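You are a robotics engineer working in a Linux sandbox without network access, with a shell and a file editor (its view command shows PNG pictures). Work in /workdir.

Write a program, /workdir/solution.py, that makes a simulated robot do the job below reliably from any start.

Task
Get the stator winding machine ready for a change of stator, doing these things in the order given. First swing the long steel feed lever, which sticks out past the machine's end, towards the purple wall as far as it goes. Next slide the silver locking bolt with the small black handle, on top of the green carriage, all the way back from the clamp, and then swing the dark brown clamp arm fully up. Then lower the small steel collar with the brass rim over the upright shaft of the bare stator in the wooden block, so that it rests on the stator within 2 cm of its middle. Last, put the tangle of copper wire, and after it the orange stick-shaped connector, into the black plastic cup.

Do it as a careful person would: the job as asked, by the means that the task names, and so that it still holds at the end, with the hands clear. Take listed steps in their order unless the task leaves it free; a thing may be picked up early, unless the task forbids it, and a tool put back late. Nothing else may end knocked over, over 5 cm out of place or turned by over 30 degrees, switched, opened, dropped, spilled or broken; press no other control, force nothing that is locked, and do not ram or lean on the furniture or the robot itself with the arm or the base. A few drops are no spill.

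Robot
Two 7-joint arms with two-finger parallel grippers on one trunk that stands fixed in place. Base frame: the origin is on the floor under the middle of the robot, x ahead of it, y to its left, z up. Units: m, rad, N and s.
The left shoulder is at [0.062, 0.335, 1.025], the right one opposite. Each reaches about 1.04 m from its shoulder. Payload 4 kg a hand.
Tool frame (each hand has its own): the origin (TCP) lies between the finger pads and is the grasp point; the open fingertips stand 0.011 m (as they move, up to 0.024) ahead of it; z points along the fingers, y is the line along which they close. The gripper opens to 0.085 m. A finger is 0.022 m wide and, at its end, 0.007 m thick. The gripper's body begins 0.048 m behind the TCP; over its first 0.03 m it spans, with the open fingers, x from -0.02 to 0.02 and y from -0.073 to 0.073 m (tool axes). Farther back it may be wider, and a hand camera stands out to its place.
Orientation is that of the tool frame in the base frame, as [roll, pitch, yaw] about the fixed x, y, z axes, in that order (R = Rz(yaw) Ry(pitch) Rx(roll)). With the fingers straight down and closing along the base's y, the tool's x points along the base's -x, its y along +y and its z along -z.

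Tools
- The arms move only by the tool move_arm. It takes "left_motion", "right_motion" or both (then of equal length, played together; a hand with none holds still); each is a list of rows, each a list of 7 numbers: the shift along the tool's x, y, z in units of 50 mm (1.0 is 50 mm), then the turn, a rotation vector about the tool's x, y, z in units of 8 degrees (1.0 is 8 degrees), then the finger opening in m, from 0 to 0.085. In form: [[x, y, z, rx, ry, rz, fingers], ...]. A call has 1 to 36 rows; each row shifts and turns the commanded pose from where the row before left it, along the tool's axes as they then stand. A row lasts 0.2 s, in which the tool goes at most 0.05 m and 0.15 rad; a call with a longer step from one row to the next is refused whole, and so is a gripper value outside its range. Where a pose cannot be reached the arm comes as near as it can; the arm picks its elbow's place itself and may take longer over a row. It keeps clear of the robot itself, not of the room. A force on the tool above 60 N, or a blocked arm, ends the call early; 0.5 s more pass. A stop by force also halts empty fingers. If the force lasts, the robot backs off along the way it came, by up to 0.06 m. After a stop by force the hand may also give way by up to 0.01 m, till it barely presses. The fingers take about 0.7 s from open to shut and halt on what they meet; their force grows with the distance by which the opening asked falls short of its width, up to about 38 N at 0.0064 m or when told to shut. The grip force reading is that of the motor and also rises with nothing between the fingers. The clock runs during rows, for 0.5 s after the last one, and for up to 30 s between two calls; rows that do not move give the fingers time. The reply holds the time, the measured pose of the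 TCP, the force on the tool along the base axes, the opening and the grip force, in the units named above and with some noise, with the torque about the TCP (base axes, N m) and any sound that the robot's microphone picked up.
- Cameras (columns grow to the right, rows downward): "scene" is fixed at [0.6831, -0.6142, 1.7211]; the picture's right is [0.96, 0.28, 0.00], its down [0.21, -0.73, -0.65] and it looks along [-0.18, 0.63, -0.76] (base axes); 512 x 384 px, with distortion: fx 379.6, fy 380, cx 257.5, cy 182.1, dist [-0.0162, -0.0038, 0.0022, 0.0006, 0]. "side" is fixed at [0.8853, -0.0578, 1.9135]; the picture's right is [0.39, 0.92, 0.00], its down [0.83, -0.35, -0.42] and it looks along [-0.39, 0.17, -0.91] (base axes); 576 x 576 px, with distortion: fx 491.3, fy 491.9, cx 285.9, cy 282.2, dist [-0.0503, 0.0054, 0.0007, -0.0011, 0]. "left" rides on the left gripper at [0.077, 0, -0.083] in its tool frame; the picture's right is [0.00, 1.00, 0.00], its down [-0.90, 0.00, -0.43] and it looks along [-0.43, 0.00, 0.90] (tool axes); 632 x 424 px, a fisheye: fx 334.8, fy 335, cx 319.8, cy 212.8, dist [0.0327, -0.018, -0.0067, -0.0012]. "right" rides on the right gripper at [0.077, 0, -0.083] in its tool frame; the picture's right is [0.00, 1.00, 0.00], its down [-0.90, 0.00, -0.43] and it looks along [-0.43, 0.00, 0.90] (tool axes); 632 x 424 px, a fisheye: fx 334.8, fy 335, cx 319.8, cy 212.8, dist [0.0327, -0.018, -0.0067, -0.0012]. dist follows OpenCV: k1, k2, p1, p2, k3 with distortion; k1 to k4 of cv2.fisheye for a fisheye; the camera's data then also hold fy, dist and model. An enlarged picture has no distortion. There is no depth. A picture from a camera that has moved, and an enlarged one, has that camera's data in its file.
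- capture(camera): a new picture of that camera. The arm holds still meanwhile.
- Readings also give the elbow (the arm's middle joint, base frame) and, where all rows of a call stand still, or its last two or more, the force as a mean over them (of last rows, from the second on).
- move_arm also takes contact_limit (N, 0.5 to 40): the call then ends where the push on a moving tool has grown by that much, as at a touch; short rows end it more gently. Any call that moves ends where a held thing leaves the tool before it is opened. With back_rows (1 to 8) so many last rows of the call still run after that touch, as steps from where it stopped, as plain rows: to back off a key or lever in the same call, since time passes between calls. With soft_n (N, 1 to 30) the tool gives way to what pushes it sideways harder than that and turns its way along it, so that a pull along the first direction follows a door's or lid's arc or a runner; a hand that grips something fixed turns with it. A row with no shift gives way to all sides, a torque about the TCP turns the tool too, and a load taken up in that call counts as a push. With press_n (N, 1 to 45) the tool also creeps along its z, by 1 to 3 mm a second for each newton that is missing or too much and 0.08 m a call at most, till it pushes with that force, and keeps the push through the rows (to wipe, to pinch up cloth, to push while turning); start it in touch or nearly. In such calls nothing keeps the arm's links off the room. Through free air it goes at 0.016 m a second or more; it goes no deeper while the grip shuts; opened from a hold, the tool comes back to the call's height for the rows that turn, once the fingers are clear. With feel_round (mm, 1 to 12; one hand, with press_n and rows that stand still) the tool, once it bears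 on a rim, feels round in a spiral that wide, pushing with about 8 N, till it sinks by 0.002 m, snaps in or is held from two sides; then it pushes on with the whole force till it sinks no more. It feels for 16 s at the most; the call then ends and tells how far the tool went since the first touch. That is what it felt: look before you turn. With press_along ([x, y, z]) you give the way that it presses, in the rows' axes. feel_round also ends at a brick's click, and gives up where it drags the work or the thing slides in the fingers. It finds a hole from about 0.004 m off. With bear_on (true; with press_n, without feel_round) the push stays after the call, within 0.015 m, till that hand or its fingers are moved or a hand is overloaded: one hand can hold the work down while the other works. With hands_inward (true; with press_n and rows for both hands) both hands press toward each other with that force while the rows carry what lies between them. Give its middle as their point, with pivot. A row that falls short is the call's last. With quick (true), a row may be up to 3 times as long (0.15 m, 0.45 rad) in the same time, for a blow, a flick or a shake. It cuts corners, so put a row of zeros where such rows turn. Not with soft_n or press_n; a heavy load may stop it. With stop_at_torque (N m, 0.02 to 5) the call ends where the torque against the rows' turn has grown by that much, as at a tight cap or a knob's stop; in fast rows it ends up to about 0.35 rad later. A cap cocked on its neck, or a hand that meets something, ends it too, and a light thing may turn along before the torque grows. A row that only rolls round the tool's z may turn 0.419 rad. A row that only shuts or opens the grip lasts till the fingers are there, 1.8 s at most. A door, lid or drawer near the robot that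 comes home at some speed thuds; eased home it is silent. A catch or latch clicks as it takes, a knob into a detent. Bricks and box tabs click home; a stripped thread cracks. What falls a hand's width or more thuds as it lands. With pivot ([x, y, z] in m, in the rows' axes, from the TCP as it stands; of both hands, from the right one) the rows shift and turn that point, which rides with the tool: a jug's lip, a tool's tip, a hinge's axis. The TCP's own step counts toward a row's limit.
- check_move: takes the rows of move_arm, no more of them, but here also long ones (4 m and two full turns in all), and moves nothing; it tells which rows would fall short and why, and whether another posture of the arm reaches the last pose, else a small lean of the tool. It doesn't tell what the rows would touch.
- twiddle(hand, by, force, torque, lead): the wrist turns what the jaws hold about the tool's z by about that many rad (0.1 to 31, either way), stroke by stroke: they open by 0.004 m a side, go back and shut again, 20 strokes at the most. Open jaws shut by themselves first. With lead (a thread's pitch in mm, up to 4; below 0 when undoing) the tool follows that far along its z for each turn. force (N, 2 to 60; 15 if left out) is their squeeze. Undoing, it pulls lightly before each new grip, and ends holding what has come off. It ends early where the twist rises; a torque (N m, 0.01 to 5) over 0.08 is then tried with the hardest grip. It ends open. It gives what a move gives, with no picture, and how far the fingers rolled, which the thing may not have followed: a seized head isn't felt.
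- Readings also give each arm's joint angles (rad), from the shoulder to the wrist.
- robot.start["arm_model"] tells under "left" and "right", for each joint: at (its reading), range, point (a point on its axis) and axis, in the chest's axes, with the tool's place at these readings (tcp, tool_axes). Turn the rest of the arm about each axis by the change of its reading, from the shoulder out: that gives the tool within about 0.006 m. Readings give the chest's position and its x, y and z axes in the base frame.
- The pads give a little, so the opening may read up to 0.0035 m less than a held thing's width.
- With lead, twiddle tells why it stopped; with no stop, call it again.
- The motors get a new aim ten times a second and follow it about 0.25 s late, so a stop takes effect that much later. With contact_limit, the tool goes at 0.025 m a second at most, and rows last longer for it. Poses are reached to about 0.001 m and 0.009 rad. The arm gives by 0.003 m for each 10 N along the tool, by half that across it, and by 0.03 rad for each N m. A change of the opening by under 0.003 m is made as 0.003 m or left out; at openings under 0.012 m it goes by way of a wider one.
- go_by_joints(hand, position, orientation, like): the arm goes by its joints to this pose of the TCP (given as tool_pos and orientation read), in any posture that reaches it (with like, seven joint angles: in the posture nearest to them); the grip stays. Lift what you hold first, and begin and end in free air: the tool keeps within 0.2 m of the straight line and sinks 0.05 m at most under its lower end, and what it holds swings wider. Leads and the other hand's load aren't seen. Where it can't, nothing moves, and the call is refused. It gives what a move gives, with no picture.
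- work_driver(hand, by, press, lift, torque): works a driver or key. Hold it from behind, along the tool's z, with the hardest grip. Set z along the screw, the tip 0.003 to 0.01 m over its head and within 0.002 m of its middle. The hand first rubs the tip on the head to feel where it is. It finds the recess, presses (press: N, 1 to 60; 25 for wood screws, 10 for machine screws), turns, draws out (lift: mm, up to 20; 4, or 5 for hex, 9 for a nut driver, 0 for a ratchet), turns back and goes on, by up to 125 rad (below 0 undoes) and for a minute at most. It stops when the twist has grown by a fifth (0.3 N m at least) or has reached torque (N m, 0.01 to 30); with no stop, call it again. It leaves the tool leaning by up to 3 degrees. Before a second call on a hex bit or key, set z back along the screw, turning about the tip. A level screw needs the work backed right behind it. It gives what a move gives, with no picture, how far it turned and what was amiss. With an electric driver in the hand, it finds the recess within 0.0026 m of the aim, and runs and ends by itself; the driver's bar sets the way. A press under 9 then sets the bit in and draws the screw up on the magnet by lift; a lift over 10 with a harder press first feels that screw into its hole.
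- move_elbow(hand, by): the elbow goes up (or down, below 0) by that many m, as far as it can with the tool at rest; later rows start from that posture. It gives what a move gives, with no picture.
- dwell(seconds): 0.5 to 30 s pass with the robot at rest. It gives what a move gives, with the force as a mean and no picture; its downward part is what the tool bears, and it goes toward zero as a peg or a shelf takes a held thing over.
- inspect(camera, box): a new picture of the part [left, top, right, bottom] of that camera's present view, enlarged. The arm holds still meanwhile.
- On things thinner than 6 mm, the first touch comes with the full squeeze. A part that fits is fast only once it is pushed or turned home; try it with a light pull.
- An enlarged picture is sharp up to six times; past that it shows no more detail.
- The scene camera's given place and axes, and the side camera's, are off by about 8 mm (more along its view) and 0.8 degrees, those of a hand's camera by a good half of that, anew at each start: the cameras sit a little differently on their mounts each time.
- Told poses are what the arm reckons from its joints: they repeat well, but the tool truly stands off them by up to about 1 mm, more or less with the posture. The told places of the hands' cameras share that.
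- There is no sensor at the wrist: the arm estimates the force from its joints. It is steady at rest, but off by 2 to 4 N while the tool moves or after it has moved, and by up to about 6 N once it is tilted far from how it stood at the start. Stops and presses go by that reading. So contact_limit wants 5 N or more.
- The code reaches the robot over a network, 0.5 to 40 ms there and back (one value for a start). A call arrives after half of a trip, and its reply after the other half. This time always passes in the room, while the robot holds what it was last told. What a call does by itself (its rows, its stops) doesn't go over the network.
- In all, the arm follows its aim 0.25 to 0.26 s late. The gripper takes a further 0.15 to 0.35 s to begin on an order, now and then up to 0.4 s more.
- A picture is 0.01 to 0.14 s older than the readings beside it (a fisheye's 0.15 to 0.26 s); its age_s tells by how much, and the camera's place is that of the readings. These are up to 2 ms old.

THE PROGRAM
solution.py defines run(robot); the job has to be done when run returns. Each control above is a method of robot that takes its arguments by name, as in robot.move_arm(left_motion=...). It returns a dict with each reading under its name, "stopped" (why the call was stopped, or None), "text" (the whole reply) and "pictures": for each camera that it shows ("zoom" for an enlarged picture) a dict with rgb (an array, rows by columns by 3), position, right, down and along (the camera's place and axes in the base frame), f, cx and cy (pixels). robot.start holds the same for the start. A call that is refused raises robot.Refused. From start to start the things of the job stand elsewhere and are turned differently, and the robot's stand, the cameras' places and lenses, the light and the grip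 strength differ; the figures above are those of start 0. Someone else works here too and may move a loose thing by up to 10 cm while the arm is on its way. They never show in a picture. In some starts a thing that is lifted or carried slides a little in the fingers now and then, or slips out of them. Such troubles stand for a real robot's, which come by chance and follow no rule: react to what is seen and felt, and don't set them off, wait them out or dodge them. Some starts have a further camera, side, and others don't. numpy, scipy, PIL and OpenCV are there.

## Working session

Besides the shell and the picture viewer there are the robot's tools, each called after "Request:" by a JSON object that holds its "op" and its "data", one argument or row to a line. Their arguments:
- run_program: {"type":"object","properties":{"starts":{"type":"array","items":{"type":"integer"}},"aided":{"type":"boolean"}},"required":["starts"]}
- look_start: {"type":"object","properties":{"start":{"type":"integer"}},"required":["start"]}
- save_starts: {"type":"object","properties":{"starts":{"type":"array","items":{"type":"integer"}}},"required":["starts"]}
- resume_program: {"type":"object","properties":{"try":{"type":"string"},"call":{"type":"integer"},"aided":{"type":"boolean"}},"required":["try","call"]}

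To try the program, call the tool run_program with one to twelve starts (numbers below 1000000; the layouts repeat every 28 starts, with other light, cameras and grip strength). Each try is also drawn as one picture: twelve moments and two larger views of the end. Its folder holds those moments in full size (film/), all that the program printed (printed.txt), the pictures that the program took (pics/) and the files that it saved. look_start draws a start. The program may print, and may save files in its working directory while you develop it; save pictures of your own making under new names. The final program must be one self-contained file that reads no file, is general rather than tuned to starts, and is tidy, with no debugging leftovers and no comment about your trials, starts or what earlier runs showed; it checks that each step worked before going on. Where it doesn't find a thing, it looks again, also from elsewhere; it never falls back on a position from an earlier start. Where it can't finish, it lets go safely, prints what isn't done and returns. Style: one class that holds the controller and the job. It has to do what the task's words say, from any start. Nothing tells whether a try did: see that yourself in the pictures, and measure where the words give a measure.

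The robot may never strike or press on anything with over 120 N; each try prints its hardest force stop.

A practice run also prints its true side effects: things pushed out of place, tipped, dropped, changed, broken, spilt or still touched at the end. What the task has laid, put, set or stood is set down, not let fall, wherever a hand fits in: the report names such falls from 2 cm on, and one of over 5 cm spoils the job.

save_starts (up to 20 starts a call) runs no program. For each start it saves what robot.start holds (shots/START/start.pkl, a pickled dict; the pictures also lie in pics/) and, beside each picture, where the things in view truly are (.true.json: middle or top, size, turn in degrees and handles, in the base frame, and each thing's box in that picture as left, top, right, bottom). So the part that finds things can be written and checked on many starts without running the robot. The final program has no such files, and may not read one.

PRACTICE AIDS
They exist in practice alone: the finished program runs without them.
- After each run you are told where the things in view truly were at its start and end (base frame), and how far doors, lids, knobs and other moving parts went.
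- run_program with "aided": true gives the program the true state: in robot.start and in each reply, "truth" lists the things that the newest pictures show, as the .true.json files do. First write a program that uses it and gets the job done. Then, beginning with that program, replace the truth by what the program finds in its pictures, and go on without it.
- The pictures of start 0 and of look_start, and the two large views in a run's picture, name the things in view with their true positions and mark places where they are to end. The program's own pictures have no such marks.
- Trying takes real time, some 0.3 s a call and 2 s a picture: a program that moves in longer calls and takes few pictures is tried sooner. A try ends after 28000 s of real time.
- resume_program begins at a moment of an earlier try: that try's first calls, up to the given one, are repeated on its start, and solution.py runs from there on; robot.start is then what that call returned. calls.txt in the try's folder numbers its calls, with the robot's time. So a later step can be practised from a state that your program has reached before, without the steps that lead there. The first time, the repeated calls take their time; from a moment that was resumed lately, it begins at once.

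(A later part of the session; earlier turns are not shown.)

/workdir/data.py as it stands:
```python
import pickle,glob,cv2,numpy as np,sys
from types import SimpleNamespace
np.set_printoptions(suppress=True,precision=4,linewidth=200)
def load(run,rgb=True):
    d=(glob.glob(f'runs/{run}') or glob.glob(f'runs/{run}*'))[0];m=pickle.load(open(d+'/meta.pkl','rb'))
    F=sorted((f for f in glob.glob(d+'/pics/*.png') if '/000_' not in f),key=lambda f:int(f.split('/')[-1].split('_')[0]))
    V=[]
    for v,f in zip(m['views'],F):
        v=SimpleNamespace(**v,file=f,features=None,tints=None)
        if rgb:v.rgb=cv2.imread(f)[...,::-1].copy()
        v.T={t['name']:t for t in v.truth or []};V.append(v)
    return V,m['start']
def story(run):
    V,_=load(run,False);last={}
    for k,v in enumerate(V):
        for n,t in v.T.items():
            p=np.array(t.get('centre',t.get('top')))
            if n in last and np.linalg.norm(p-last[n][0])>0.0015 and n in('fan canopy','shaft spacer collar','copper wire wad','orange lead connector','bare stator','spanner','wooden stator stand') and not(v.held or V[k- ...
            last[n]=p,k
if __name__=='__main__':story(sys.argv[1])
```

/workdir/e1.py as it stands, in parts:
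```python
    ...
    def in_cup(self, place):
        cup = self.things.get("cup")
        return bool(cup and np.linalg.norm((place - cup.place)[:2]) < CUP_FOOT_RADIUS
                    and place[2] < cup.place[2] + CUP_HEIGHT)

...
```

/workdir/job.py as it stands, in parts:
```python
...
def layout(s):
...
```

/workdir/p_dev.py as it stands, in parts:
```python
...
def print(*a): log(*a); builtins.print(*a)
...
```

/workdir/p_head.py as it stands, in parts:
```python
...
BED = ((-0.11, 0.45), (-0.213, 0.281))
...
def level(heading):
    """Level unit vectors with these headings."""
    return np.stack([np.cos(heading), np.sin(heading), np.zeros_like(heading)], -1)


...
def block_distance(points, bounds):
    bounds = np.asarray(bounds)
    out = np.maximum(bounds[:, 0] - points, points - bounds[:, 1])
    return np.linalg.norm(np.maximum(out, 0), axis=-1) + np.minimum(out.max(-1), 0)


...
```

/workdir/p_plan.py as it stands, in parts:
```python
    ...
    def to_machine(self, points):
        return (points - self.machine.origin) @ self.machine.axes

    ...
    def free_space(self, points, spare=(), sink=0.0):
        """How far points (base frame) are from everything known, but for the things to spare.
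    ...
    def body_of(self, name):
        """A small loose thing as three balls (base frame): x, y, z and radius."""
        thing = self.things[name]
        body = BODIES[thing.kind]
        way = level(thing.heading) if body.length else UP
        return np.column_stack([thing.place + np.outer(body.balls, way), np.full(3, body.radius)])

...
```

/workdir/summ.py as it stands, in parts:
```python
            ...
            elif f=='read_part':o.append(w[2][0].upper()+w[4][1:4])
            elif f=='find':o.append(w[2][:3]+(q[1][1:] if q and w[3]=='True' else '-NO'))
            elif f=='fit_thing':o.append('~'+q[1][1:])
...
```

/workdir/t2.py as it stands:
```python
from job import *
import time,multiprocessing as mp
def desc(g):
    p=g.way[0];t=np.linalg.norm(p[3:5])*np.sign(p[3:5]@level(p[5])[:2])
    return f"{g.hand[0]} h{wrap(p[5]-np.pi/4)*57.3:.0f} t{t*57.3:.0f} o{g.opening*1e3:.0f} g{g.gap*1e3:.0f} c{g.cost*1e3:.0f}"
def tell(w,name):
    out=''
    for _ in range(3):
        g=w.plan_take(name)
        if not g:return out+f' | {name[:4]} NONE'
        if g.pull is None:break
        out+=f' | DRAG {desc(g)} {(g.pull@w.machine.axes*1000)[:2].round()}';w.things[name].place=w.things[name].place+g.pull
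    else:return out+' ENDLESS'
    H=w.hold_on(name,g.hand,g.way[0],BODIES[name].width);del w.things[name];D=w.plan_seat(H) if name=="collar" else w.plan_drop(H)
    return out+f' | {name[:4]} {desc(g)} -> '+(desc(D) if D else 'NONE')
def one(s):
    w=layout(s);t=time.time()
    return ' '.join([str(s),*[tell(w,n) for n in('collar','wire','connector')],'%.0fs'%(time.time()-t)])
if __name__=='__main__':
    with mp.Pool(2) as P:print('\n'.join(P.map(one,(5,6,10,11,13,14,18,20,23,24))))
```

```bash
cd /workdir && sed -i 's/q\[1\]\[1:\] if q/q[1][:3] if q/; s/o.append(.~.+q\[1\]\[1:\])/o.append("~"+q[1][:3])/' summ.py && python3 summ.py 028 | head -2 && ls shots | tr '\n' ' ' && cat > t3.py <<'EOF'
from t2 import *
import sys
def case(k):
    rng=np.random.default_rng(k);s=int(rng.integers(28));w=layout(s);name=('collar','wire','connector')[k%3]
    for n in('collar','wire'):
        if n==name:break
        del w.things[n]
    p0=w.things[name].place
    while 1:
        w.things[name].place=p0+rng.uniform(0.03,0.1)*level(rng.uniform(0,6.3));B=w.body_of(name);L=w.to_machine(B[:,:3])
        if (w.free_space(B[:,:3],(name,),1.0)-B[:,3]).min()>0.006 and block_distance(L,BED+((-1,1),)).max()<-0.01 and not w.in_cup(w.things[name].place):break
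    return s,w,name
def go(k):
    s,w,name=case(k);t=time.time();at=(w.to_machine(w.things[name].place)[:2]*1000).round();h=np.degrees(w.things[name].heading-np.pi/4).round()
    return f'{k} s{s} {at} h{h}'+tell(w,name)+' %.0fs'%(time.time()-t)
if __name__=='__main__':
    K=[int(x) for x in sys.argv[1:]];K=range(*K) if len(K)==2 else K
    with mp.Pool(2) as P:
        for l in P.imap(go,K):print(l,flush=True)
EOF
timeout 570 python3 t3.py 0 75
```

```text
028_start17 M.50 L.68 sta1.6 cup2.1 col1.6 con1.8 wir1.6 L.50 B.47 M.35 B.50 C.27 |coll ~2.2 ~2.1 ok r.67 r.45 r.45 taps0 r.29 |wirl ~1.2 ~1.1 ok ~2.0 wir1.1 |conr ~1.6 ~1.5 ok ~1.9 con1.3
028_start20 M.45 L.55 sta1.5 cup1.5 col1.7 con1.4 wir1.5 L.52 B.44 M.28 B.53 C.32 |coll ~2.1 ~1.7 ok r.65 r.50 r.52 taps0 r.36 |wirl ~1.2 ~1.0 ok ~1.7 wir1.1 |conl ~1.7 ~1.7 ok ~1.8 con1.1
0 1 10 11 12 13 14 15 16 17 18 19 2 20 21 22 23 24 25 26 27 28 29 3 30 31 32 33 34 35 36 37 38 39 4 5 6 7 8 9 0 s23 [164. 136.] h-90.0 | coll l h-94 t38 o36 g7 c1 -> l h-97 t38 o40 g7 c0 4s
1 s13 [235. 232.] h-90.0 | wire l h0 t8 o43 g7 c5 -> l h-62 t9 o32 g7 c0 6s
2 s23 [-13.  98.] h0.0 | conn r h4 t70 o24 g5 c19 -> r h-50 t41 o23 g7 c4 12s
3 s22 [167. 123.] h-90.0 | coll l h-95 t44 o36 g7 c1 -> l h-112 t44 o40 g7 c0 4s
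4 s20 [195. 234.] h-61.0 | wire l h-61 t-1 o33 g7 c1 -> l h-62 t-1 o32 g7 c0 6s
5 s18 [-43.  44.] h0.0 | DRAG l h-41 t39 o0 g5 c16 [-44.  40.] | conn r h0 t10 o24 g7 c1 -> r h-5 t10 o23 g7 c0 16s
6 s12 [113. 141.] h-90.0 | coll l h-155 t39 o36 g4 c6 -> l h-123 t39 o40 g7 c0 4s
7 s26 [228. 218.] h110.0 | wire l h-140 t27 o49 g5 c12 -> l h-104 t23 o32 g7 c1 7s
8 s20 [-33.  60.] h0.0 | DRAG l h-8 t59 o0 g5 c18 [-38.  17.] | conn l h0 t54 o24 g7 c6 -> l h-105 t48 o23 g7 c1 20s
9 s11 [141. 171.] h-90.0 | coll l h-115 t32 o36 g2 c9 -> l h-113 t32 o40 g7 c0 5s
10 s21 [200. 263.] h-145.0 | wire l h-145 t8 o33 g7 c1 -> l h-69 t9 o32 g7 c0 7s
11 s3 [-56.  71.] h0.0 | conn l h-14 t51 o29 g7 c10 -> l h-117 t46 o23 g7 c1 6s
12 s17 [123. 151.] h-90.0 | coll l h-130 t13 o36 g7 c3 -> l h-84 t13 o40 g7 c0 5s
13 s25 [168. 157.] h-63.0 | wire l h-63 t19 o33 g7 c2 -> l h-93 t19 o32 g7 c1 6s
14 s4 [-36. 106.] h0.0 | DRAG r h23 t44 o0 g7 c14 [-33. -17.] | conn r h5 t28 o26 g7 c4 -> r h-23 t29 o23 g7 c1 20s
15 s26 [ 91. 156.] h-167.0 | coll l h-117 t15 o36 g7 c3 -> l h-82 t15 o40 g7 c0 6s
16 s15 [258. 260.] h-92.0 | wire l h-69 t22 o44 g3 c11 -> l h-97 t21 o32 g7 c1 8s
17 s20 [-41.  96.] h0.0 | DRAG r h19 t69 o0 g7 c15 [-40. -20.] | conn l h-0 t44 o24 g7 c5 -> l h-102 t44 o23 g7 c1 18s
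18 s25 [190. 245.] h-90.0 | coll l h-155 t36 o36 g7 c1 -> l h-119 t36 o40 g7 c0 6s
19 s16 [207. 268.] h3.0 | wire l h-172 t12 o36 g7 c3 -> l h-58 t13 o32 g7 c0 6s
20 s24 [-26.  65.] h0.0 | DRAG l h-9 t72 o0 g4 c22 [-61.  10.] | conn r h1 t23 o24 g5 c5 -> r h-12 t25 o23 g7 c1 18s
21 s8 [109. 143.] h-90.0 | coll l h-113 t14 o36 g5 c6 -> l h-81 t14 o40 g7 c0 5s
22 s21 [200. 255.] h-145.0 | wire l h-145 t9 o33 g7 c1 -> l h-68 t9 o32 g7 c0 7s
23 s1 [-13.  68.] h0.0 | conn NONE 11s
24 s10 [164.  88.] h-69.0 | coll l h-98 t56 o35 g2 c8 -> l h-108 t56 o40 g7 c0 4s
25 s14 [221. 219.] h-90.0 | DRAG l h-112 t4 o0 g7 c7 [11. 38.] | wire l h-90 t9 o33 g7 c1 -> l h-60 t9 o32 g7 c0 18s
26 s24 [-45.  49.] h0.0 | DRAG l h-26 t48 o0 g7 c15 [-43.   8.] | conn r h-0 t22 o24 g7 c4 -> r h-22 t18 o23 g7 c1 17s
27 s0 [182. 163.] h-90.0 | coll r h-24 t35 o36 g7 c0 -> r h28 t35 o40 g7 c0 4s
28 s18 [192. 183.] h-90.0 | DRAG r h123 t-12 o0 g7 c9 [-30. -36.] | wire r h90 t-9 o33 g7 c3 -> r h-5 t-3 o32 g7 c1 19s
29 s26 [-39.  68.] h0.0 | DRAG l h0 t60 o0 g7 c17 [-37.  10.] | conn l h3 t49 o25 g7 c7 -> l h-123 t46 o23 g7 c1 19s
30 s2 [174. 124.] h-90.0 | coll l h-94 t43 o36 g7 c2 -> l h-55 t43 o40 g7 c0 4s
31 s15 [260. 257.] h-92.0 | DRAG l h-46 t-3 o0 g7 c5 [-17.   1.] | wire l h-92 t8 o33 g7 c1 -> l h-55 t9 o32 g7 c0 17s
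32 s24 [-67. 124.] h0.0 | DRAG r h33 t68 o0 g7 c13 [-21. -52.] | conn r h1 t22 o24 g7 c4 -> r h-19 t23 o23 g7 c1 16s
33 s24 [ 59. 103.] h-9.0 | coll l h-67 t17 o36 g4 c9 -> l h-78 t17 o40 g7 c0 5s
34 s1 [187. 188.] h-107.0 | wire l h-17 t9 o43 g7 c5 -> l h-61 t9 o32 g7 c1 6s
35 s2 [ 7. 50.] h0.0 | conn NONE 9s
36 s10 [183. 164.] h-69.0 | coll l h-68 t28 o36 g7 c4 -> l h-74 t28 o40 g7 c0 4s
37 s4 [246. 261.] h-62.0 | wire l h-62 t25 o33 g5 c4 -> l h-97 t23 o32 g7 c1 6s
38 s6 [-24.  71.] h0.0 | conn l h-13 t71 o29 g7 c17 -> l h-107 t53 o23 g7 c3 15s
39 s27 [170. 127.] h-90.0 | coll l h-91 t42 o36 g7 c1 -> l h-41 t42 o40 g7 c0 4s
40 s15 [192. 151.] h-92.0 | DRAG l h-128 t39 o0 g7 c9 [-18.  -9.] | wire l h-88 t35 o35 g7 c5 -> l h-96 t29 o32 g7 c1 16s
41 s18 [-5. 66.] h0.0 | conn NONE 11s
42 s2 [181. 104.] h-90.0 | coll l h-94 t51 o36 g3 c7 -> l h-108 t51 o40 g7 c0 6s
43 s14 [217. 221.] h-90.0 | wire l h-0 t8 o41 g2 c11 -> l h-59 t9 o32 g7 c0 7s
44 s18 [ 7. 89.] h0.0 | conn NONE 11s
45 s25 [103. 126.] h-90.0 | coll l h-112 t36 o36 g7 c2 -> l h-120 t36 o40 g7 c0 5s
46 s14 [213. 253.] h-90.0 | wire l h-178 t8 o44 g7 c5 -> l h-60 t9 o32 g7 c0 7s
47 s2 [-41.  91.] h0.0 | conn r h1 t25 o24 g7 c7 -> r h-10 t24 o23 g7 c2 5s
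48 s3 [176. 134.] h-106.0 | coll r h-51 t39 o36 g7 c1 -> r h33 t39 o40 g7 c0 5s
49 s1 [165. 233.] h-107.0 | wire l h-14 t-8 o44 g7 c7 -> l h-59 t-8 o32 g7 c0 7s
50 s21 [-13. 130.] h0.0 | DRAG r h27 t80 o0 g5 c29 [-64. -55.] | conn l h-8 t31 o27 g7 c5 -> l h-99 t31 o23 g7 c1 15s
51 s10 [164.  88.] h-69.0 | coll l h-98 t56 o35 g2 c7 -> l h-108 t56 o40 g7 c0 4s
52 s27 [214. 229.] h24.0 | wire l h-163 t10 o37 g7 c4 -> l h-58 t10 o32 g7 c0 6s
53 s21 [ 7. 55.] h0.0 | conn NONE 10s
54 s8 [ 86. 127.] h-90.0 | coll l h-124 t35 o34 g3 c6 -> l h-106 t35 o40 g7 c0 5s
55 s26 [242. 232.] h110.0 | wire l h-60 t20 o38 g6 c5 -> l h-96 t20 o32 g7 c1 6s
56 s10 [-48.  39.] h0.0 | DRAG r h-38 t80 o0 g7 c14 [-24.  48.] | conn r h0 t17 o24 g7 c3 -> r h-16 t30 o23 g7 c3 15s
57 s1 [130. 180.] h-90.0 | coll l h-74 t13 o36 g7 c2 -> l h-76 t13 o40 g7 c0 5s
58 s14 [220. 243.] h-90.0 | wire l h-0 t4 o43 g7 c5 -> l h-60 t4 o32 g7 c0 7s
59 s22 [-1. 61.] h0.0 | conn NONE 12s
60 s4 [157.  66.] h-90.0 | coll NONE 10s
61 s11 [229. 239.] h-90.0 | wire l h-1 t-3 o43 g7 c6 -> l h-66 t-3 o32 g7 c0 7s
62 s12 [-62.  83.] h0.0 | conn l h-6 t24 o26 g7 c5 -> l h-91 t24 o23 g7 c1 7s
63 s12 [164. 135.] h-90.0 | coll l h-97 t39 o36 g7 c1 -> l h-122 t39 o40 g7 c0 5s
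64 s14 [253. 223.] h-90.0 | wire l h-0 t9 o39 g4 c10 -> l h-59 t9 o32 g7 c0 6s
65 s4 [-47. 126.] h0.0 | DRAG r h30 t52 o0 g7 c11 [-40. -31.] | conn r h0 t23 o24 g7 c2 -> r h-25 t23 o23 g7 c1 15s
66 s26 [186. 195.] h-167.0 | coll r h-18 t36 o36 g7 c0 -> r h36 t36 o40 g7 c0 5s
67 s21 [229. 261.] h-145.0 | wire l h35 t17 o31 g7 c3 -> l h-96 t17 o32 g7 c1 7s
68 s13 [-9. 69.] h0.0 | conn l h-12 t80 o28 g0 c27 -> l h-107 t53 o23 g7 c4 13s
69 s1 [187.  74.] h-90.0 | coll NONE 10s
70 s18 [234. 230.] h-90.0 | wire r h-0 t11 o43 g7 c5 -> r h-4 t11 o32 g7 c0 6s
71 s26 [-22. 102.] h0.0 | conn r h14 t73 o28 g0 c34 -> r h-12 t33 o23 g7 c5 12s
72 s26 [146. 164.] h-167.0 | coll r h-56 t29 o36 g7 c1 -> r h28 t29 o40 g7 c0 5s
73 s22 [258. 223.] h-90.0 | wire l h0 t9 o41 g3 c11 -> l h-61 t10 o32 g7 c0 7s
74 s5 [-57.  72.] h0.0 | conn l h-14 t45 o29 g7 c7 -> l h-91 t43 o23 g7 c1 5s
```

Request:
{"op": "run_program", "data": {
  "starts": [40,41,42,43,44,45,46,47,48,49,50,51],
  "aided": true
}}

```text
start 40: the program ran to its end; ended at 351 s after 174 calls; force stops 0; side effects: none; picture: runs/029_start40/film.png
truly, at the start (base frame, m): feed lever middle [0.529, -0.107, 0.932], turned to 56.0 degrees (shut 0.0, open 56.0); clamp locking bolt middle [0.806, 0.23, 1.04], slid to 0.055 (shut 0.0, open 0.055); shaft clamp middle [0.843, 0.278, 1.025], turned to -0.0 degrees (shut 0.0, open 115.0); shaft spacer collar middle [0.66, 0.165, 0.865], turned -45.0 degrees; bare stator middle [0.508, 0.069, 0.981], turned -45.0 degrees; copper wire wad middle [0.643, 0.266, 0.855], turned 153.0 degrees; canopy black top [0.596, 0.193, 0.854], turned -45.0 degrees; orange lead connector middle [0.538, -0.097, 0.856], turned -45.0 degrees; wooden stator stand middle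 [0.508, 0.069, 0.9], turned 45.0 degrees; fan canopy middle [0.596, 0.193, 0.87], turned -45.0 degrees
truly, at the end (base frame, m): feed lever middle [0.603, -0.193, 0.932], turned to -0.0 degrees (shut 0.0, open 56.0); clamp locking bolt middle [0.717, 0.142, 1.04], slid to 0.0 (shut 0.0, open 0.055); shaft clamp middle [0.758, 0.193, 1.045], turned to 115.0 degrees (shut 0.0, open 115.0); shaft spacer collar middle [0.508, 0.069, 0.993], turned -10.0 degrees; bare stator middle [0.508, 0.069, 0.981], turned -45.0 degrees; copper wire wad middle [0.597, 0.189, 0.859], turned 176.0 degrees; canopy black top [0.596, 0.193, 0.854], turned -45.0 degrees; orange lead connector middle [0.598, 0.187, 0.871], turned -131.0 degrees
truly, parts that move: feed lever turns from 0 (shut) to 56 (open) degrees: 56 at the start, -0 to 56 on the way, -0 at the end; clamp locking bolt slides from 0 (shut) to 55 (open) mm: 55 at the start, -0 to 55 on the way, 0 at the end; shaft clamp turns from 0 (shut) to 115 (open) degrees: -0 at the start, -0 to 115 on the way, 115 at the end; stator slide slides from 0 (shut) to 70 (open) mm: 70 at the start, -0 to 70 on the way, -0 at the end; winding flyer turns from 0 (shut) to 360 (open) degrees: 0 at the start, 0 to 0 on the way, 0 at the end

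start 41: the program ran to its end; ended at 367 s after 182 calls; force stops 0; side effects: none; picture: runs/029_start41/film.png
truly, at the start (base frame, m): feed lever middle [0.565, -0.142, 0.932], turned to 56.0 degrees (shut 0.0, open 56.0); clamp locking bolt middle [0.841, 0.195, 1.04], slid to 0.055 (shut 0.0, open 0.055); shaft clamp middle [0.879, 0.243, 1.025], turned to -0.0 degrees (shut 0.0, open 115.0); shaft spacer collar middle [0.675, 0.077, 0.865], turned 44.0 degrees; bare stator middle [0.542, 0.033, 0.981], turned -45.0 degrees; copper wire wad middle [0.683, 0.245, 0.855], turned -45.0 degrees; canopy black top [0.63, 0.157, 0.854], turned -45.0 degrees; orange lead connector middle [0.573, -0.132, 0.856], turned -45.0 degrees; wooden stator stand middle [0.542, 0.033, 0.9], turned 45.0 degrees; fan canopy middle [0.63, 0.157, 0.87], turned -45.0 degrees
truly, at the end (base frame, m): feed lever middle [0.638, -0.228, 0.932], turned to -0.0 degrees (shut 0.0, open 56.0); clamp locking bolt middle [0.752, 0.107, 1.04], slid to 0.0 (shut 0.0, open 0.055); shaft clamp middle [0.793, 0.158, 1.045], turned to 115.0 degrees (shut 0.0, open 115.0); shaft spacer collar middle [0.542, 0.033, 0.993], turned 89.0 degrees; bare stator middle [0.542, 0.033, 0.981], turned -45.0 degrees; copper wire wad middle [0.636, 0.163, 0.859], turned -18.0 degrees; canopy black top [0.63, 0.157, 0.854], turned -45.0 degrees; orange lead connector middle [0.63, 0.161, 0.871], turned -62.0 degrees
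truly, parts that move: feed lever turns from 0 (shut) to 56 (open) degrees: 56 at the start, -0 to 56 on the way, -0 at the end; clamp locking bolt slides from 0 (shut) to 55 (open) mm: 55 at the start, -0 to 55 on the way, 0 at the end; shaft clamp turns from 0 (shut) to 115 (open) degrees: -0 at the start, -0 to 115 on the way, 115 at the end; stator slide slides from 0 (shut) to 70 (open) mm: 70 at the start, -0 to 70 on the way, -0 at the end; winding flyer turns from 0 (shut) to 360 (open) degrees: 0 at the start, 0 to 0 on the way, 0 at the end

start 42: the program ran to its end; ended at 376 s after 183 calls; force stops 0; side effects: none; picture: runs/029_start42/film.png
truly, at the start (base frame, m): feed lever middle [0.529, -0.107, 0.932], turned to 56.0 degrees (shut 0.0, open 56.0); clamp locking bolt middle [0.805, 0.23, 1.04], slid to 0.055 (shut 0.0, open 0.055); shaft clamp middle [0.843, 0.279, 1.025], turned to -0.0 degrees (shut 0.0, open 115.0); shaft spacer collar middle [0.653, 0.159, 0.865], turned -45.0 degrees; bare stator middle [0.501, 0.063, 0.981], turned -45.0 degrees; copper wire wad middle [0.643, 0.275, 0.855], turned -45.0 degrees; canopy black top [0.59, 0.187, 0.854], turned -45.0 degrees; orange lead connector middle [0.538, -0.096, 0.856], turned -45.0 degrees; wooden stator stand middle [0.501, 0.063, 0.9], turned 45.0 degrees
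truly, at the end (base frame, m): feed lever middle [0.603, -0.193, 0.932], turned to -0.0 degrees (shut 0.0, open 56.0); clamp locking bolt middle [0.717, 0.142, 1.04], slid to 0.0 (shut 0.0, open 0.055); shaft clamp middle [0.757, 0.193, 1.045], turned to 115.0 degrees (shut 0.0, open 115.0); shaft spacer collar middle [0.501, 0.063, 0.993], turned -11.0 degrees; bare stator middle [0.501, 0.063, 0.981], turned -45.0 degrees; copper wire wad middle [0.589, 0.189, 0.859], turned -28.0 degrees; canopy black top [0.59, 0.187, 0.854], turned -45.0 degrees; orange lead connector middle [0.6, 0.182, 0.871], turned 135.0 degrees
truly, parts that move: feed lever turns from 0 (shut) to 56 (open) degrees: 56 at the start, -0 to 56 on the way, -0 at the end; clamp locking bolt slides from 0 (shut) to 55 (open) mm: 55 at the start, -0 to 55 on the way, 0 at the end; shaft clamp turns from 0 (shut) to 115 (open) degrees: -0 at the start, -0 to 115 on the way, 115 at the end; stator slide slides from 0 (shut) to 70 (open) mm: 70 at the start, -0 to 70 on the way, -0 at the end; winding flyer turns from 0 (shut) to 360 (open) degrees: 0 at the start, 0 to 0 on the way, 0 at the end

start 43: the program ran to its end; ended at 413 s after 208 calls; force stops 0; side effects: none; picture: runs/029_start43/film.png
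truly, at the start (base frame, m): feed lever middle [0.565, -0.072, 0.932], turned to 56.0 degrees (shut 0.0, open 56.0); clamp locking bolt middle [0.841, 0.265, 1.04], slid to 0.055 (shut 0.0, open 0.055); shaft clamp middle [0.879, 0.314, 1.025], turned to -0.0 degrees (shut 0.0, open 115.0); shaft spacer collar middle [0.694, 0.199, 0.865], turned -45.0 degrees; bare stator middle [0.542, 0.103, 0.981], turned -45.0 degrees; copper wire wad middle [0.679, 0.29, 0.855], turned -47.0 degrees; canopy black top [0.63, 0.227, 0.854], turned -45.0 degrees; orange lead connector middle [0.573, -0.061, 0.856], turned -45.0 degrees; wooden stator stand middle [0.542, 0.103, 0.9], turned 45.0 degrees; fan canopy middle [0.63, 0.227, 0.87], turned -45.0 degrees
truly, at the end (base frame, m): feed lever middle [0.638, -0.158, 0.932], turned to -0.0 degrees (shut 0.0, open 56.0); clamp locking bolt middle [0.753, 0.177, 1.04], slid to 0.0 (shut 0.0, open 0.055); shaft clamp middle [0.793, 0.228, 1.045], turned to 115.0 degrees (shut 0.0, open 115.0); shaft spacer collar middle [0.541, 0.103, 0.993], turned -13.0 degrees; bare stator middle [0.542, 0.103, 0.981], turned -45.0 degrees; copper wire wad middle [0.63, 0.226, 0.859], turned -105.0 degrees; canopy black top [0.63, 0.227, 0.854], turned -45.0 degrees; orange lead connector middle [0.63, 0.226, 0.871], turned -132.0 degrees
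truly, parts that move: feed lever turns from 0 (shut) to 56 (open) degrees: 56 at the start, -0 to 56 on the way, -0 at the end; clamp locking bolt slides from 0 (shut) to 55 (open) mm: 55 at the start, -0 to 55 on the way, 0 at the end; shaft clamp turns from 0 (shut) to 115 (open) degrees: -0 at the start, -0 to 115 on the way, 115 at the end; stator slide slides from 0 (shut) to 70 (open) mm: 70 at the start, -0 to 70 on the way, -0 at the end; winding flyer turns from 0 (shut) to 360 (open) degrees: 0 at the start, 0 to 0 on the way, 0 at the end

start 44: the program ran to its end; ended at 831 s after 448 calls; force stops 0; side effects: thermal fuse was dropped, not set down; picture: runs/029_start44/film.png
truly, at the start (base frame, m): feed lever middle [0.6, -0.107, 0.932], turned to 56.0 degrees (shut 0.0, open 56.0); clamp locking bolt middle [0.876, 0.23, 1.04], slid to 0.055 (shut 0.0, open 0.055); shaft clamp middle [0.914, 0.278, 1.025], turned to -0.0 degrees (shut 0.0, open 115.0); shaft spacer collar middle [0.701, 0.11, 0.865], turned 46.0 degrees; bare stator middle [0.574, 0.065, 0.981], turned -45.0 degrees; copper wire wad middle [0.707, 0.257, 0.855], turned 48.0 degrees; canopy black top [0.663, 0.189, 0.854], turned -45.0 degrees; orange lead connector middle [0.609, -0.097, 0.856], turned -45.0 degrees; wooden stator stand middle [0.574, 0.065, 0.9], turned 45.0 degrees; fan canopy middle [0.663, 0.189, 0.87], turned -45.0 degrees
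truly, at the end (base frame, m): feed lever middle [0.673, -0.193, 0.932], turned to -0.0 degrees (shut 0.0, open 56.0); clamp locking bolt middle [0.788, 0.142, 1.04], slid to 0.0 (shut 0.0, open 0.055); shaft clamp middle [0.828, 0.193, 1.045], turned to 115.0 degrees (shut 0.0, open 115.0); shaft spacer collar middle [0.574, 0.065, 0.993], turned 45.0 degrees; bare stator middle [0.574, 0.065, 0.981], turned -45.0 degrees; copper wire wad middle [0.66, 0.188, 0.859], turned 5.0 degrees; canopy black top [0.663, 0.189, 0.854], turned -45.0 degrees; orange lead connector middle [0.332, -0.343, 0.011], turned 130.0 degrees
truly, parts that move: feed lever turns from 0 (shut) to 56 (open) degrees: 56 at the start, -0 to 56 on the way, -0 at the end; clamp locking bolt slides from 0 (shut) to 55 (open) mm: 55 at the start, -0 to 55 on the way, 0 at the end; shaft clamp turns from 0 (shut) to 115 (open) degrees: -0 at the start, -0 to 115 on the way, 115 at the end; stator slide slides from 0 (shut) to 70 (open) mm: 70 at the start, -0 to 70 on the way, -0 at the end; winding flyer turns from 0 (shut) to 360 (open) degrees: 0 at the start, 0 to 0 on the way, 0 at the end
Stopped: the connector can't be found. Not done: put the connector in the cup.

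start 45: the program ran to its end; ended at 354 s after 172 calls; force stops 0; side effects: none; picture: runs/029_start45/film.png
truly, at the start (base frame, m): feed lever middle [0.565, -0.213, 0.932], turned to 56.0 degrees (shut 0.0, open 56.0); clamp locking bolt middle [0.841, 0.124, 1.04], slid to 0.055 (shut 0.0, open 0.055); shaft clamp middle [0.879, 0.172, 1.025], turned to -0.0 degrees (shut 0.0, open 115.0); shaft spacer collar middle [0.684, 0.047, 0.865], turned -45.0 degrees; bare stator middle [0.532, -0.048, 0.981], turned -45.0 degrees; copper wire wad middle [0.673, 0.164, 0.855], turned -45.0 degrees; canopy black top [0.62, 0.076, 0.854], turned -45.0 degrees; orange lead connector middle [0.573, -0.203, 0.856], turned -45.0 degrees; wooden stator stand middle [0.532, -0.048, 0.9], turned 45.0 degrees; fan canopy middle [0.62, 0.076, 0.87], turned -45.0 degrees
truly, at the end (base frame, m): feed lever middle [0.638, -0.299, 0.932], turned to -0.0 degrees (shut 0.0, open 56.0); clamp locking bolt middle [0.753, 0.036, 1.04], slid to 0.0 (shut 0.0, open 0.055); shaft clamp middle [0.793, 0.087, 1.045], turned to 115.0 degrees (shut 0.0, open 115.0); shaft spacer collar middle [0.532, -0.048, 0.993], turned -61.0 degrees; bare stator middle [0.532, -0.048, 0.981], turned -45.0 degrees; copper wire wad middle [0.618, 0.078, 0.859], turned -8.0 degrees; canopy black top [0.62, 0.076, 0.854], turned -45.0 degrees; orange lead connector middle [0.622, 0.079, 0.871], turned -61.0 degrees
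truly, parts that move: feed lever turns from 0 (shut) to 56 (open) degrees: 56 at the start, -0 to 56 on the way, -0 at the end; clamp locking bolt slides from 0 (shut) to 55 (open) mm: 55 at the start, -0 to 55 on the way, 0 at the end; shaft clamp turns from 0 (shut) to 115 (open) degrees: -0 at the start, -0 to 115 on the way, 115 at the end; stator slide slides from 0 (shut) to 70 (open) mm: 70 at the start, -0 to 70 on the way, -0 at the end; winding flyer turns from 0 (shut) to 360 (open) degrees: 0 at the start, 0 to 0 on the way, 0 at the end

start 46: the program ran to its end; ended at 423 s after 207 calls; force stops 0; side effects: none; picture: runs/029_start46/film.png
truly, at the start (base frame, m): feed lever middle [0.494, -0.213, 0.932], turned to 56.0 degrees (shut 0.0, open 56.0); clamp locking bolt middle [0.77, 0.124, 1.04], slid to 0.055 (shut 0.0, open 0.055); shaft clamp middle [0.808, 0.173, 1.025], turned to -0.0 degrees (shut 0.0, open 115.0); shaft spacer collar middle [0.619, 0.053, 0.865], turned -45.0 degrees; bare stator middle [0.467, -0.042, 0.981], turned -45.0 degrees; copper wire wad middle [0.608, 0.17, 0.855], turned -45.0 degrees; canopy black top [0.555, 0.082, 0.854], turned -45.0 degrees; orange lead connector middle [0.503, -0.202, 0.856], turned -45.0 degrees; wooden stator stand middle [0.467, -0.042, 0.9], turned 45.0 degrees; fan canopy middle [0.555, 0.082, 0.87], turned -45.0 degrees; open ball bearing middle [0.728, -0.151, 0.948], turned -25.0 degrees
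truly, at the end (base frame, m): feed lever middle [0.567, -0.299, 0.932], turned to -0.0 degrees (shut 0.0, open 56.0); clamp locking bolt middle [0.682, 0.036, 1.04], slid to 0.0 (shut 0.0, open 0.055); shaft clamp middle [0.722, 0.087, 1.045], turned to 115.0 degrees (shut 0.0, open 115.0); shaft spacer collar middle [0.467, -0.042, 0.993], turned -70.0 degrees; bare stator middle [0.467, -0.042, 0.981], turned -45.0 degrees; copper wire wad middle [0.554, 0.083, 0.859], turned -21.0 degrees; canopy black top [0.555, 0.082, 0.854], turned -45.0 degrees; orange lead connector middle [0.552, 0.082, 0.871], turned -51.0 degrees; sealed varnish bottle middle [0.783, -0.245, 0.985], turned -117.0 degrees
truly, parts that move: feed lever turns from 0 (shut) to 56 (open) degrees: 56 at the start, -0 to 56 on the way, -0 at the end; clamp locking bolt slides from 0 (shut) to 55 (open) mm: 55 at the start, -0 to 55 on the way, 0 at the end; shaft clamp turns from 0 (shut) to 115 (open) degrees: -0 at the start, -0 to 115 on the way, 115 at the end; stator slide slides from 0 (shut) to 70 (open) mm: 70 at the start, -0 to 70 on the way, -0 at the end; winding flyer turns from 0 (shut) to 360 (open) degrees: 0 at the start, 0 to 0 on the way, 0 at the end

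start 47: the program ran to its end; ended at 990 s after 391 calls; force stops 0; side effects: none; picture: runs/029_start47/film.png
truly, at the start (base frame, m): feed lever middle [0.529, -0.107, 0.932], turned to 56.0 degrees (shut 0.0, open 56.0); clamp locking bolt middle [0.806, 0.23, 1.04], slid to 0.055 (shut 0.0, open 0.055); shaft clamp middle [0.843, 0.278, 1.025], turned to -0.0 degrees (shut 0.0, open 115.0); shaft spacer collar middle [0.617, 0.122, 0.865], turned -45.0 degrees; bare stator middle [0.465, 0.026, 0.981], turned -45.0 degrees; copper wire wad middle [0.639, 0.234, 0.855], turned -106.0 degrees; canopy black top [0.553, 0.15, 0.854], turned -45.0 degrees; orange lead connector middle [0.538, -0.097, 0.856], turned -45.0 degrees; wooden stator stand middle [0.465, 0.026, 0.9], turned 45.0 degrees; fan canopy middle [0.553, 0.15, 0.87], turned -45.0 degrees
truly, at the end (base frame, m): feed lever middle [0.603, -0.193, 0.932], turned to -0.0 degrees (shut 0.0, open 56.0); clamp locking bolt middle [0.717, 0.142, 1.04], slid to 0.0 (shut 0.0, open 0.055); shaft clamp middle [0.758, 0.193, 1.045], turned to 115.0 degrees (shut 0.0, open 115.0); shaft spacer collar middle [0.464, 0.026, 0.993], turned -59.0 degrees; bare stator middle [0.465, 0.026, 0.981], turned -45.0 degrees; copper wire wad middle [0.556, 0.15, 0.859], turned 154.0 degrees; canopy black top [0.553, 0.15, 0.854], turned -45.0 degrees; orange lead connector middle [0.619, -0.054, 0.856], turned -45.0 degrees
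truly, parts that move: feed lever turns from 0 (shut) to 56 (open) degrees: 56 at the start, -0 to 56 on the way, -0 at the end; clamp locking bolt slides from 0 (shut) to 55 (open) mm: 55 at the start, -0 to 55 on the way, 0 at the end; shaft clamp turns from 0 (shut) to 115 (open) degrees: -0 at the start, -0 to 115 on the way, 115 at the end; stator slide slides from 0 (shut) to 70 (open) mm: 70 at the start, -0 to 70 on the way, -0 at the end; winding flyer turns from 0 (shut) to 360 (open) degrees: 0 at the start, 0 to 0 on the way, 0 at the end
Stopped: the connector doesn't get into the cup. Not done: put the connector in the cup.

start 48: the program ran to its end; ended at 883 s after 363 calls; force stops 0; side effects: none; picture: runs/029_start48/film.png
truly, at the start (base frame, m): feed lever middle [0.6, -0.107, 0.932], turned to 56.0 degrees (shut 0.0, open 56.0); clamp locking bolt middle [0.876, 0.23, 1.04], slid to 0.055 (shut 0.0, open 0.055); shaft clamp middle [0.914, 0.278, 1.025], turned to -0.0 degrees (shut 0.0, open 115.0); shaft spacer collar middle [0.673, 0.083, 0.865], turned 56.0 degrees; bare stator middle [0.542, 0.033, 0.981], turned -45.0 degrees; copper wire wad middle [0.718, 0.245, 0.855], turned -16.0 degrees; canopy black top [0.63, 0.156, 0.854], turned -45.0 degrees; orange lead connector middle [0.609, -0.097, 0.856], turned -45.0 degrees; wooden stator stand middle [0.542, 0.033, 0.9], turned 45.0 degrees; fan canopy middle [0.63, 0.156, 0.87], turned -45.0 degrees
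truly, at the end (base frame, m): feed lever middle [0.673, -0.193, 0.932], turned to -0.0 degrees (shut 0.0, open 56.0); clamp locking bolt middle [0.788, 0.142, 1.04], slid to 0.0 (shut 0.0, open 0.055); shaft clamp middle [0.828, 0.193, 1.045], turned to 115.0 degrees (shut 0.0, open 115.0); shaft spacer collar middle [0.542, 0.032, 0.993], turned 113.0 degrees; bare stator middle [0.542, 0.033, 0.981], turned -45.0 degrees; copper wire wad middle [0.63, 0.155, 0.859], turned -34.0 degrees; canopy black top [0.63, 0.156, 0.854], turned -45.0 degrees; orange lead connector middle [0.65, -0.02, 0.856], turned -45.0 degrees
truly, parts that move: feed lever turns from 0 (shut) to 56 (open) degrees: 56 at the start, -0 to 56 on the way, -0 at the end; clamp locking bolt slides from 0 (shut) to 55 (open) mm: 55 at the start, -0 to 55 on the way, 0 at the end; shaft clamp turns from 0 (shut) to 115 (open) degrees: -0 at the start, -0 to 115 on the way, 115 at the end; stator slide slides from 0 (shut) to 70 (open) mm: 70 at the start, -0 to 70 on the way, -0 at the end; winding flyer turns from 0 (shut) to 360 (open) degrees: 0 at the start, 0 to 0 on the way, 0 at the end
Stopped: the connector doesn't get into the cup. Not done: put the connector in the cup.

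start 49: the program ran to its end; ended at 405 s after 205 calls; force stops 0; side effects: none; picture: runs/029_start49/film.png
truly, at the start (base frame, m): feed lever middle [0.529, -0.178, 0.932], turned to 56.0 degrees (shut 0.0, open 56.0); clamp locking bolt middle [0.806, 0.159, 1.04], slid to 0.055 (shut 0.0, open 0.055); shaft clamp middle [0.843, 0.208, 1.025], turned to -0.0 degrees (shut 0.0, open 115.0); shaft spacer collar middle [0.645, 0.079, 0.865], turned -45.0 degrees; bare stator middle [0.493, -0.016, 0.981], turned -45.0 degrees; copper wire wad middle [0.641, 0.165, 0.855], turned -100.0 degrees; canopy black top [0.581, 0.107, 0.854], turned -45.0 degrees; orange lead connector middle [0.538, -0.167, 0.856], turned -45.0 degrees; wooden stator stand middle [0.493, -0.016, 0.9], turned 45.0 degrees; fan canopy middle [0.581, 0.107, 0.87], turned -45.0 degrees
truly, at the end (base frame, m): feed lever middle [0.603, -0.264, 0.932], turned to -0.0 degrees (shut 0.0, open 56.0); clamp locking bolt middle [0.717, 0.071, 1.04], slid to 0.0 (shut 0.0, open 0.055); shaft clamp middle [0.758, 0.122, 1.045], turned to 115.0 degrees (shut 0.0, open 115.0); shaft spacer collar middle [0.493, -0.016, 0.993], turned 48.0 degrees; bare stator middle [0.493, -0.016, 0.981], turned -45.0 degrees; copper wire wad middle [0.58, 0.112, 0.859], turned -12.0 degrees; canopy black top [0.581, 0.107, 0.854], turned -45.0 degrees; orange lead connector middle [0.582, 0.103, 0.871], turned -45.0 degrees
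truly, parts that move: feed lever turns from 0 (shut) to 56 (open) degrees: 56 at the start, -0 to 56 on the way, -0 at the end; clamp locking bolt slides from 0 (shut) to 55 (open) mm: 55 at the start, -0 to 55 on the way, 0 at the end; shaft clamp turns from 0 (shut) to 115 (open) degrees: -0 at the start, -0 to 115 on the way, 115 at the end; stator slide slides from 0 (shut) to 70 (open) mm: 70 at the start, -0 to 70 on the way, -0 at the end; winding flyer turns from 0 (shut) to 360 (open) degrees: 0 at the start, 0 to 0 on the way, 0 at the end

start 50: the program ran to its end; ended at 405 s after 199 calls; force stops 0; side effects: none; picture: runs/029_start50/film.png
truly, at the start (base frame, m): feed lever middle [0.565, -0.142, 0.932], turned to 56.0 degrees (shut 0.0, open 56.0); clamp locking bolt middle [0.841, 0.195, 1.04], slid to 0.055 (shut 0.0, open 0.055); shaft clamp middle [0.879, 0.243, 1.025], turned to -0.0 degrees (shut 0.0, open 115.0); shaft spacer collar middle [0.698, 0.133, 0.865], turned -45.0 degrees; bare stator middle [0.546, 0.037, 0.981], turned -45.0 degrees; copper wire wad middle [0.687, 0.249, 0.855], turned -45.0 degrees; canopy black top [0.634, 0.161, 0.854], turned -45.0 degrees; orange lead connector middle [0.573, -0.132, 0.856], turned -45.0 degrees; wooden stator stand middle [0.546, 0.037, 0.9], turned 45.0 degrees
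truly, at the end (base frame, m): feed lever middle [0.638, -0.228, 0.932], turned to -0.0 degrees (shut 0.0, open 56.0); clamp locking bolt middle [0.752, 0.107, 1.04], slid to 0.0 (shut 0.0, open 0.055); shaft clamp middle [0.793, 0.158, 1.045], turned to 115.0 degrees (shut 0.0, open 115.0); shaft spacer collar middle [0.546, 0.037, 0.993], turned -52.0 degrees; bare stator middle [0.546, 0.037, 0.981], turned -45.0 degrees; copper wire wad middle [0.633, 0.164, 0.859], turned -13.0 degrees; canopy black top [0.634, 0.161, 0.854], turned -45.0 degrees; orange lead connector middle [0.633, 0.161, 0.871], turned -111.0 degrees
truly, parts that move: feed lever turns from 0 (shut) to 56 (open) degrees: 56 at the start, -0 to 56 on the way, -0 at the end; clamp locking bolt slides from 0 (shut) to 55 (open) mm: 55 at the start, -0 to 55 on the way, 0 at the end; shaft clamp turns from 0 (shut) to 115 (open) degrees: -0 at the start, -0 to 115 on the way, 115 at the end; stator slide slides from 0 (shut) to 70 (open) mm: 70 at the start, -0 to 70 on the way, -0 at the end; winding flyer turns from 0 (shut) to 360 (open) degrees: 0 at the start, 0 to 0 on the way, 0 at the end

start 51: the program ran to its end; ended at 383 s after 196 calls; force stops 0; side effects: none; picture: runs/029_start51/film.png
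truly, at the start (base frame, m): feed lever middle [0.6, -0.178, 0.932], turned to 56.0 degrees (shut 0.0, open 56.0); clamp locking bolt middle [0.876, 0.16, 1.04], slid to 0.055 (shut 0.0, open 0.055); shaft clamp middle [0.914, 0.208, 1.025], turned to -0.0 degrees (shut 0.0, open 115.0); shaft spacer collar middle [0.725, 0.089, 0.865], turned -45.0 degrees; bare stator middle [0.573, -0.006, 0.981], turned -45.0 degrees; copper wire wad middle [0.715, 0.206, 0.855], turned -45.0 degrees; canopy black top [0.662, 0.118, 0.854], turned -45.0 degrees; orange lead connector middle [0.609, -0.167, 0.856], turned -45.0 degrees; wooden stator stand middle [0.573, -0.006, 0.9], turned 45.0 degrees; fan canopy middle [0.662, 0.118, 0.87], turned -45.0 degrees
truly, at the end (base frame, m): feed lever middle [0.673, -0.264, 0.932], turned to -0.0 degrees (shut 0.0, open 56.0); clamp locking bolt middle [0.788, 0.071, 1.04], slid to 0.0 (shut 0.0, open 0.055); shaft clamp middle [0.828, 0.122, 1.045], turned to 115.0 degrees (shut 0.0, open 115.0); shaft spacer collar middle [0.574, -0.006, 0.993], turned -56.0 degrees; bare stator middle [0.573, -0.006, 0.981], turned -45.0 degrees; copper wire wad middle [0.663, 0.12, 0.859], turned -14.0 degrees; canopy black top [0.662, 0.118, 0.854], turned -45.0 degrees; orange lead connector middle [0.667, 0.116, 0.871], turned 123.0 degrees
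truly, parts that move: feed lever turns from 0 (shut) to 56 (open) degrees: 56 at the start, -0 to 56 on the way, -0 at the end; clamp locking bolt slides from 0 (shut) to 55 (open) mm: 55 at the start, -0 to 55 on the way, 0 at the end; shaft clamp turns from 0 (shut) to 115 (open) degrees: -0 at the start, -0 to 115 on the way, 115 at the end; stator slide slides from 0 (shut) to 70 (open) mm: 70 at the start, -0 to 70 on the way, -0 at the end; winding flyer turns from 0 (shut) to 360 (open) degrees: 0 at the start, 0 to 0 on the way, 0 at the end
```

```bash
cd /workdir && python3 summ.py 029 | cut -c1-900; for s in 40 41 42 43 44 45 46 47 48 49 50 51; do echo == $s; python3 data.py 029_start$s; done
```

```text
029_start40 M.47 L.59 sta1.5 cup2.0 col1.5 con1.6 wir1.5 L.63 B.42 M.34 B.46 C.30 |coll ~2.2 ~2.0 ok r.65 r.43 r.40 taps1 r.33 |wirl ~1.2 ~1.1 ok ~1.8 wir0.9 |conl ~1.7 ~1.5 ok ~2.1 con1.0
029_start41 M.46 L.61 sta1.5 cup1.8 col1.7 con1.8 wir1.6 L.59 B.47 M.34 B.56 C.28 |coll ~2.2 ~2.1 ok r.65 r.47 r.48 taps2 r.41 |wirl ~1.2 DRAG no |wirl ~1.2 ~1.1 ok ~1.7 wir1.2 |conr ~1.7 ~1.4 ok ~1.8 ~1.1 ~0.2 ~0.3 ~0.2 ~0.2 ~0.0 ~0.1 ~0.3 ~1.0 ~0.1 ~0.2 ~0.3 ~0.2 ~0.0 ~0.2 ~0.1 ~1.0 ~0.3 ~0.1 ~0.1 ~0.0 ~0.2 ~0.3 ~0.1 ~1.1 ~0.3 ~0.3 ~0.1 ~0.2 ~0.4 ~0.1 ~0.0 con1.1
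029_start42 M.44 L.61 sta1.5 cup1.9 col1.8 con1.9 wir1.4 L.58 B.43 M.36 B.57 C.33 |coll ~2.3 ~2.0 ok r.67 r.38 r.39 taps1 r.26 |wirl ~1.3 DRAG no |wirl ~1.2 ~1.0 ok ~1.9 wir1.2 |conr ~1.6 ~1.5 ok ~1.6 con1.2
029_start43 M.47 L.62 sta1.5 cup1.8 col1.6 con1.8 wir1.4 L.64 B.44 M.35 B.53 C.31 |coll ~2.1 ~2.0 ![97]left LOST no col1.7 |coll ~2.1 ~2.0 ok r.65 r.43 r.41 taps4 r.31 |wirl ~1.2 ~1.2 ok ~1.9 wir1.2 |conl ~1.7 ~1.7 ok ~2.0 con1.1
029_start44 M.45 L.63 sta1.6 cup2.1 col1.9 con1.9 wir1.5 L.55 B.46 M.37 B.57 C.32 |coll ~2.1 ~0.0 GONE no col2.1 |coll ~2.1 ~2.0 ok r.70 r.44 r.48 taps40FAIL NOTseat_collar BACK col2.0 |coll ~2.1 ~2.0 ok r.69 r.44 r.46 taps3 r.30 |wirl ~1.3 ~1.2 ok ~1.8 wir1.1 |conl ~1.8 ~1.8 ![342]left THUD[343] LOST no con-NO con-NO con-NO con-NO con-NO con-NO con-NO con-NO con-NO con-NO con-NO con-NO con-NO con-NO con-NO con-NO <<Stopped: the connector can't be found. Not done: put the connector in the cup.>>
029_start45 M.33 L.49 sta1.3 cup1.4 col1.5 con1.4 wir1.5 L.43 B.51 M.28 B.57 C.29 |coll ~2.2 ~1.9 ok r.64 r.43 r.46 taps0 r.27 |wirl ~1.2 ~1.1 ok ~1.4 wir1.1 |conr ~1.8 ~1.8 ok ~1.5 con1.1
029_start46 M.46 L.66 sta1.6 cup1.8 col1.5 con1.8 wir1.4 L.59 B.48 M.40 B.49 C.26 |colr ~2.1 ~0.0 GONE no col1.9 |coll ~2.1 ~2.1 ok r.66 r.43 r.41 taps4 r.32 |wirl ~1.3 ~1.1 ok ~2.1 wir1.3 |conr ~1.8 ~1.8 ok ~1.5 con1.2
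029_start47 M.37 L.53 sta1.5 cup1.8 col1.6 con1.5 wir1.7 L.56 B.42 M.34 B.52 C.29 |coll ~2.1 ~1.9 ok r.63 r.38 r.43 taps0 r.21 |wirl ~1.3 ~1.0 ok ~1.8 wir1.1 |conl ~1.6 ~0.0 GONE no con-NO con-NO con-NO con-NO con-NO con-NO con-NO con-NO con1.2 |cono no con-NO con-NO con1.0 |cono no con1.2 |cono no con1.2 |cono no con1.1 |cono no con1.1 |cono no con1.1 |cono no con-NO con-NO con1.3 |cono no con1.2 |cono no con1.1 |cono no con1.1 |cono no con-NO con1.1 |cono no con1.4 |cono no <<Stopped: the connector doesn't get into the cup. Not done: put the connector in the cup.>>
029_start48 M.46 L.65 sta1.5 cup2.0 col1.9 con1.7 wir1.7 L.51 B.47 M.36 B.52 C.28 |coll ~2.2 ~2.0 ok r.68 r.48 r.52 taps17 r.29 |wirl ~1.2 ~1.0 ok ~2.1 wir1.1 |conr ~1.6 ~0.0 GONE no con1.1 |cono no con1.5 |cono no con1.5 |cono no con1.5 |cono no con1.2 |cono no con1.4 |cono no con1.4 |cono no con1.5 |cono no con1.2 |cono no con1.4 |cono no con1.6 |cono no con1.4 |cono no con1.6 |cono no <<Stopped: the connector doesn't get into the cup. Not done: put the connector in the cup.>>
029_start49 M.43 L.55 sta1.5 cup1.5 col1.8 con1.6 wir1.7 L.58 B.47 M.25 B.54 C.28 |colr ~2.2 ~2.1 ok r.67 r.45 r.36 taps9 r.34 |wirl ~1.3 ~1.2 ok ~1.2 ~1.3 wir1.2 |conr ~1.8 ~1.7 ok ~2.1 con1.3
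029_start50 M.46 L.62 sta1.5 cup2.0 col1.8 con1.6 wir1.5 L.50 B.42 M.32 B.50 C.28 |coll ~2.3 ~2.1 ok r.66 r.39 r.43 taps4 r.40 |wirl ~1.2 DRAG no |wirl ~1.3 DRAG no |wirl ~1.2 ~1.2 ok ~2.0 wir1.1 |conl ~1.8 ~1.6 ok ~2.1 con1.0
029_start51 M.47 L.68 sta1.6 cup2.2 col1.8 con1.8 wir1.5 L.54 B.46 M.34 B.57 C.27 |coll ~2.4 ~2.2 ok r.68 r.47 r.48 taps8 r.27 |wirl ~1.2 ~1.0 ok ~2.0 wir1.2 |conr ~1.7 ~1.7 ok ~2.0 con1.0
== 40
== 41
24 136 ['watch:wire', 'take:wire'] copper wire wad (seen 23) [-10.  -7.   0.] [0.673 0.238 0.855] -45.0 0
== 42
24 133 ['watch:wire', 'take:wire'] copper wire wad (seen 23) [-8. -4.  0.] [0.635 0.271 0.855] -45.0 0
== 43
20 102 ['look', 'whereabouts:collar'] shaft spacer collar (seen 19) [-2.  0.  0.] [0.692 0.199 0.865] -47.0 0
== 44
19 94 ['watch:collar', 'take:collar'] shaft spacer collar (seen 18) [61.  6.  0.] [0.762 0.116 0.865] 51.0 0
45 347 ['look', 'whereabouts:connector'] orange lead connector (seen 44) [-277. -246. -845.] [ 0.332 -0.343  0.011] 130.0 90
== 45
== 46
19 95 ['watch:collar', 'take:collar'] shaft spacer collar (seen 18) [ 20. -53.   0.] [0.639 0.    0.865] -53.0 0
== 47
30 153 ['watch:connector', 'take:connector'] orange lead connector (seen 29) [81. 43.  0.] [ 0.619 -0.054  0.856] -45.0 90
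== 48
30 204 ['watch:connector', 'take:connector'] orange lead connector (seen 29) [41. 77.  0.] [ 0.65  -0.02   0.856] -45.0 90
== 49
== 50
25 150 ['watch:wire', 'take:wire'] copper wire wad (seen 24) [-17. -11.   0.] [0.67  0.238 0.855] -45.0 0
== 51
```

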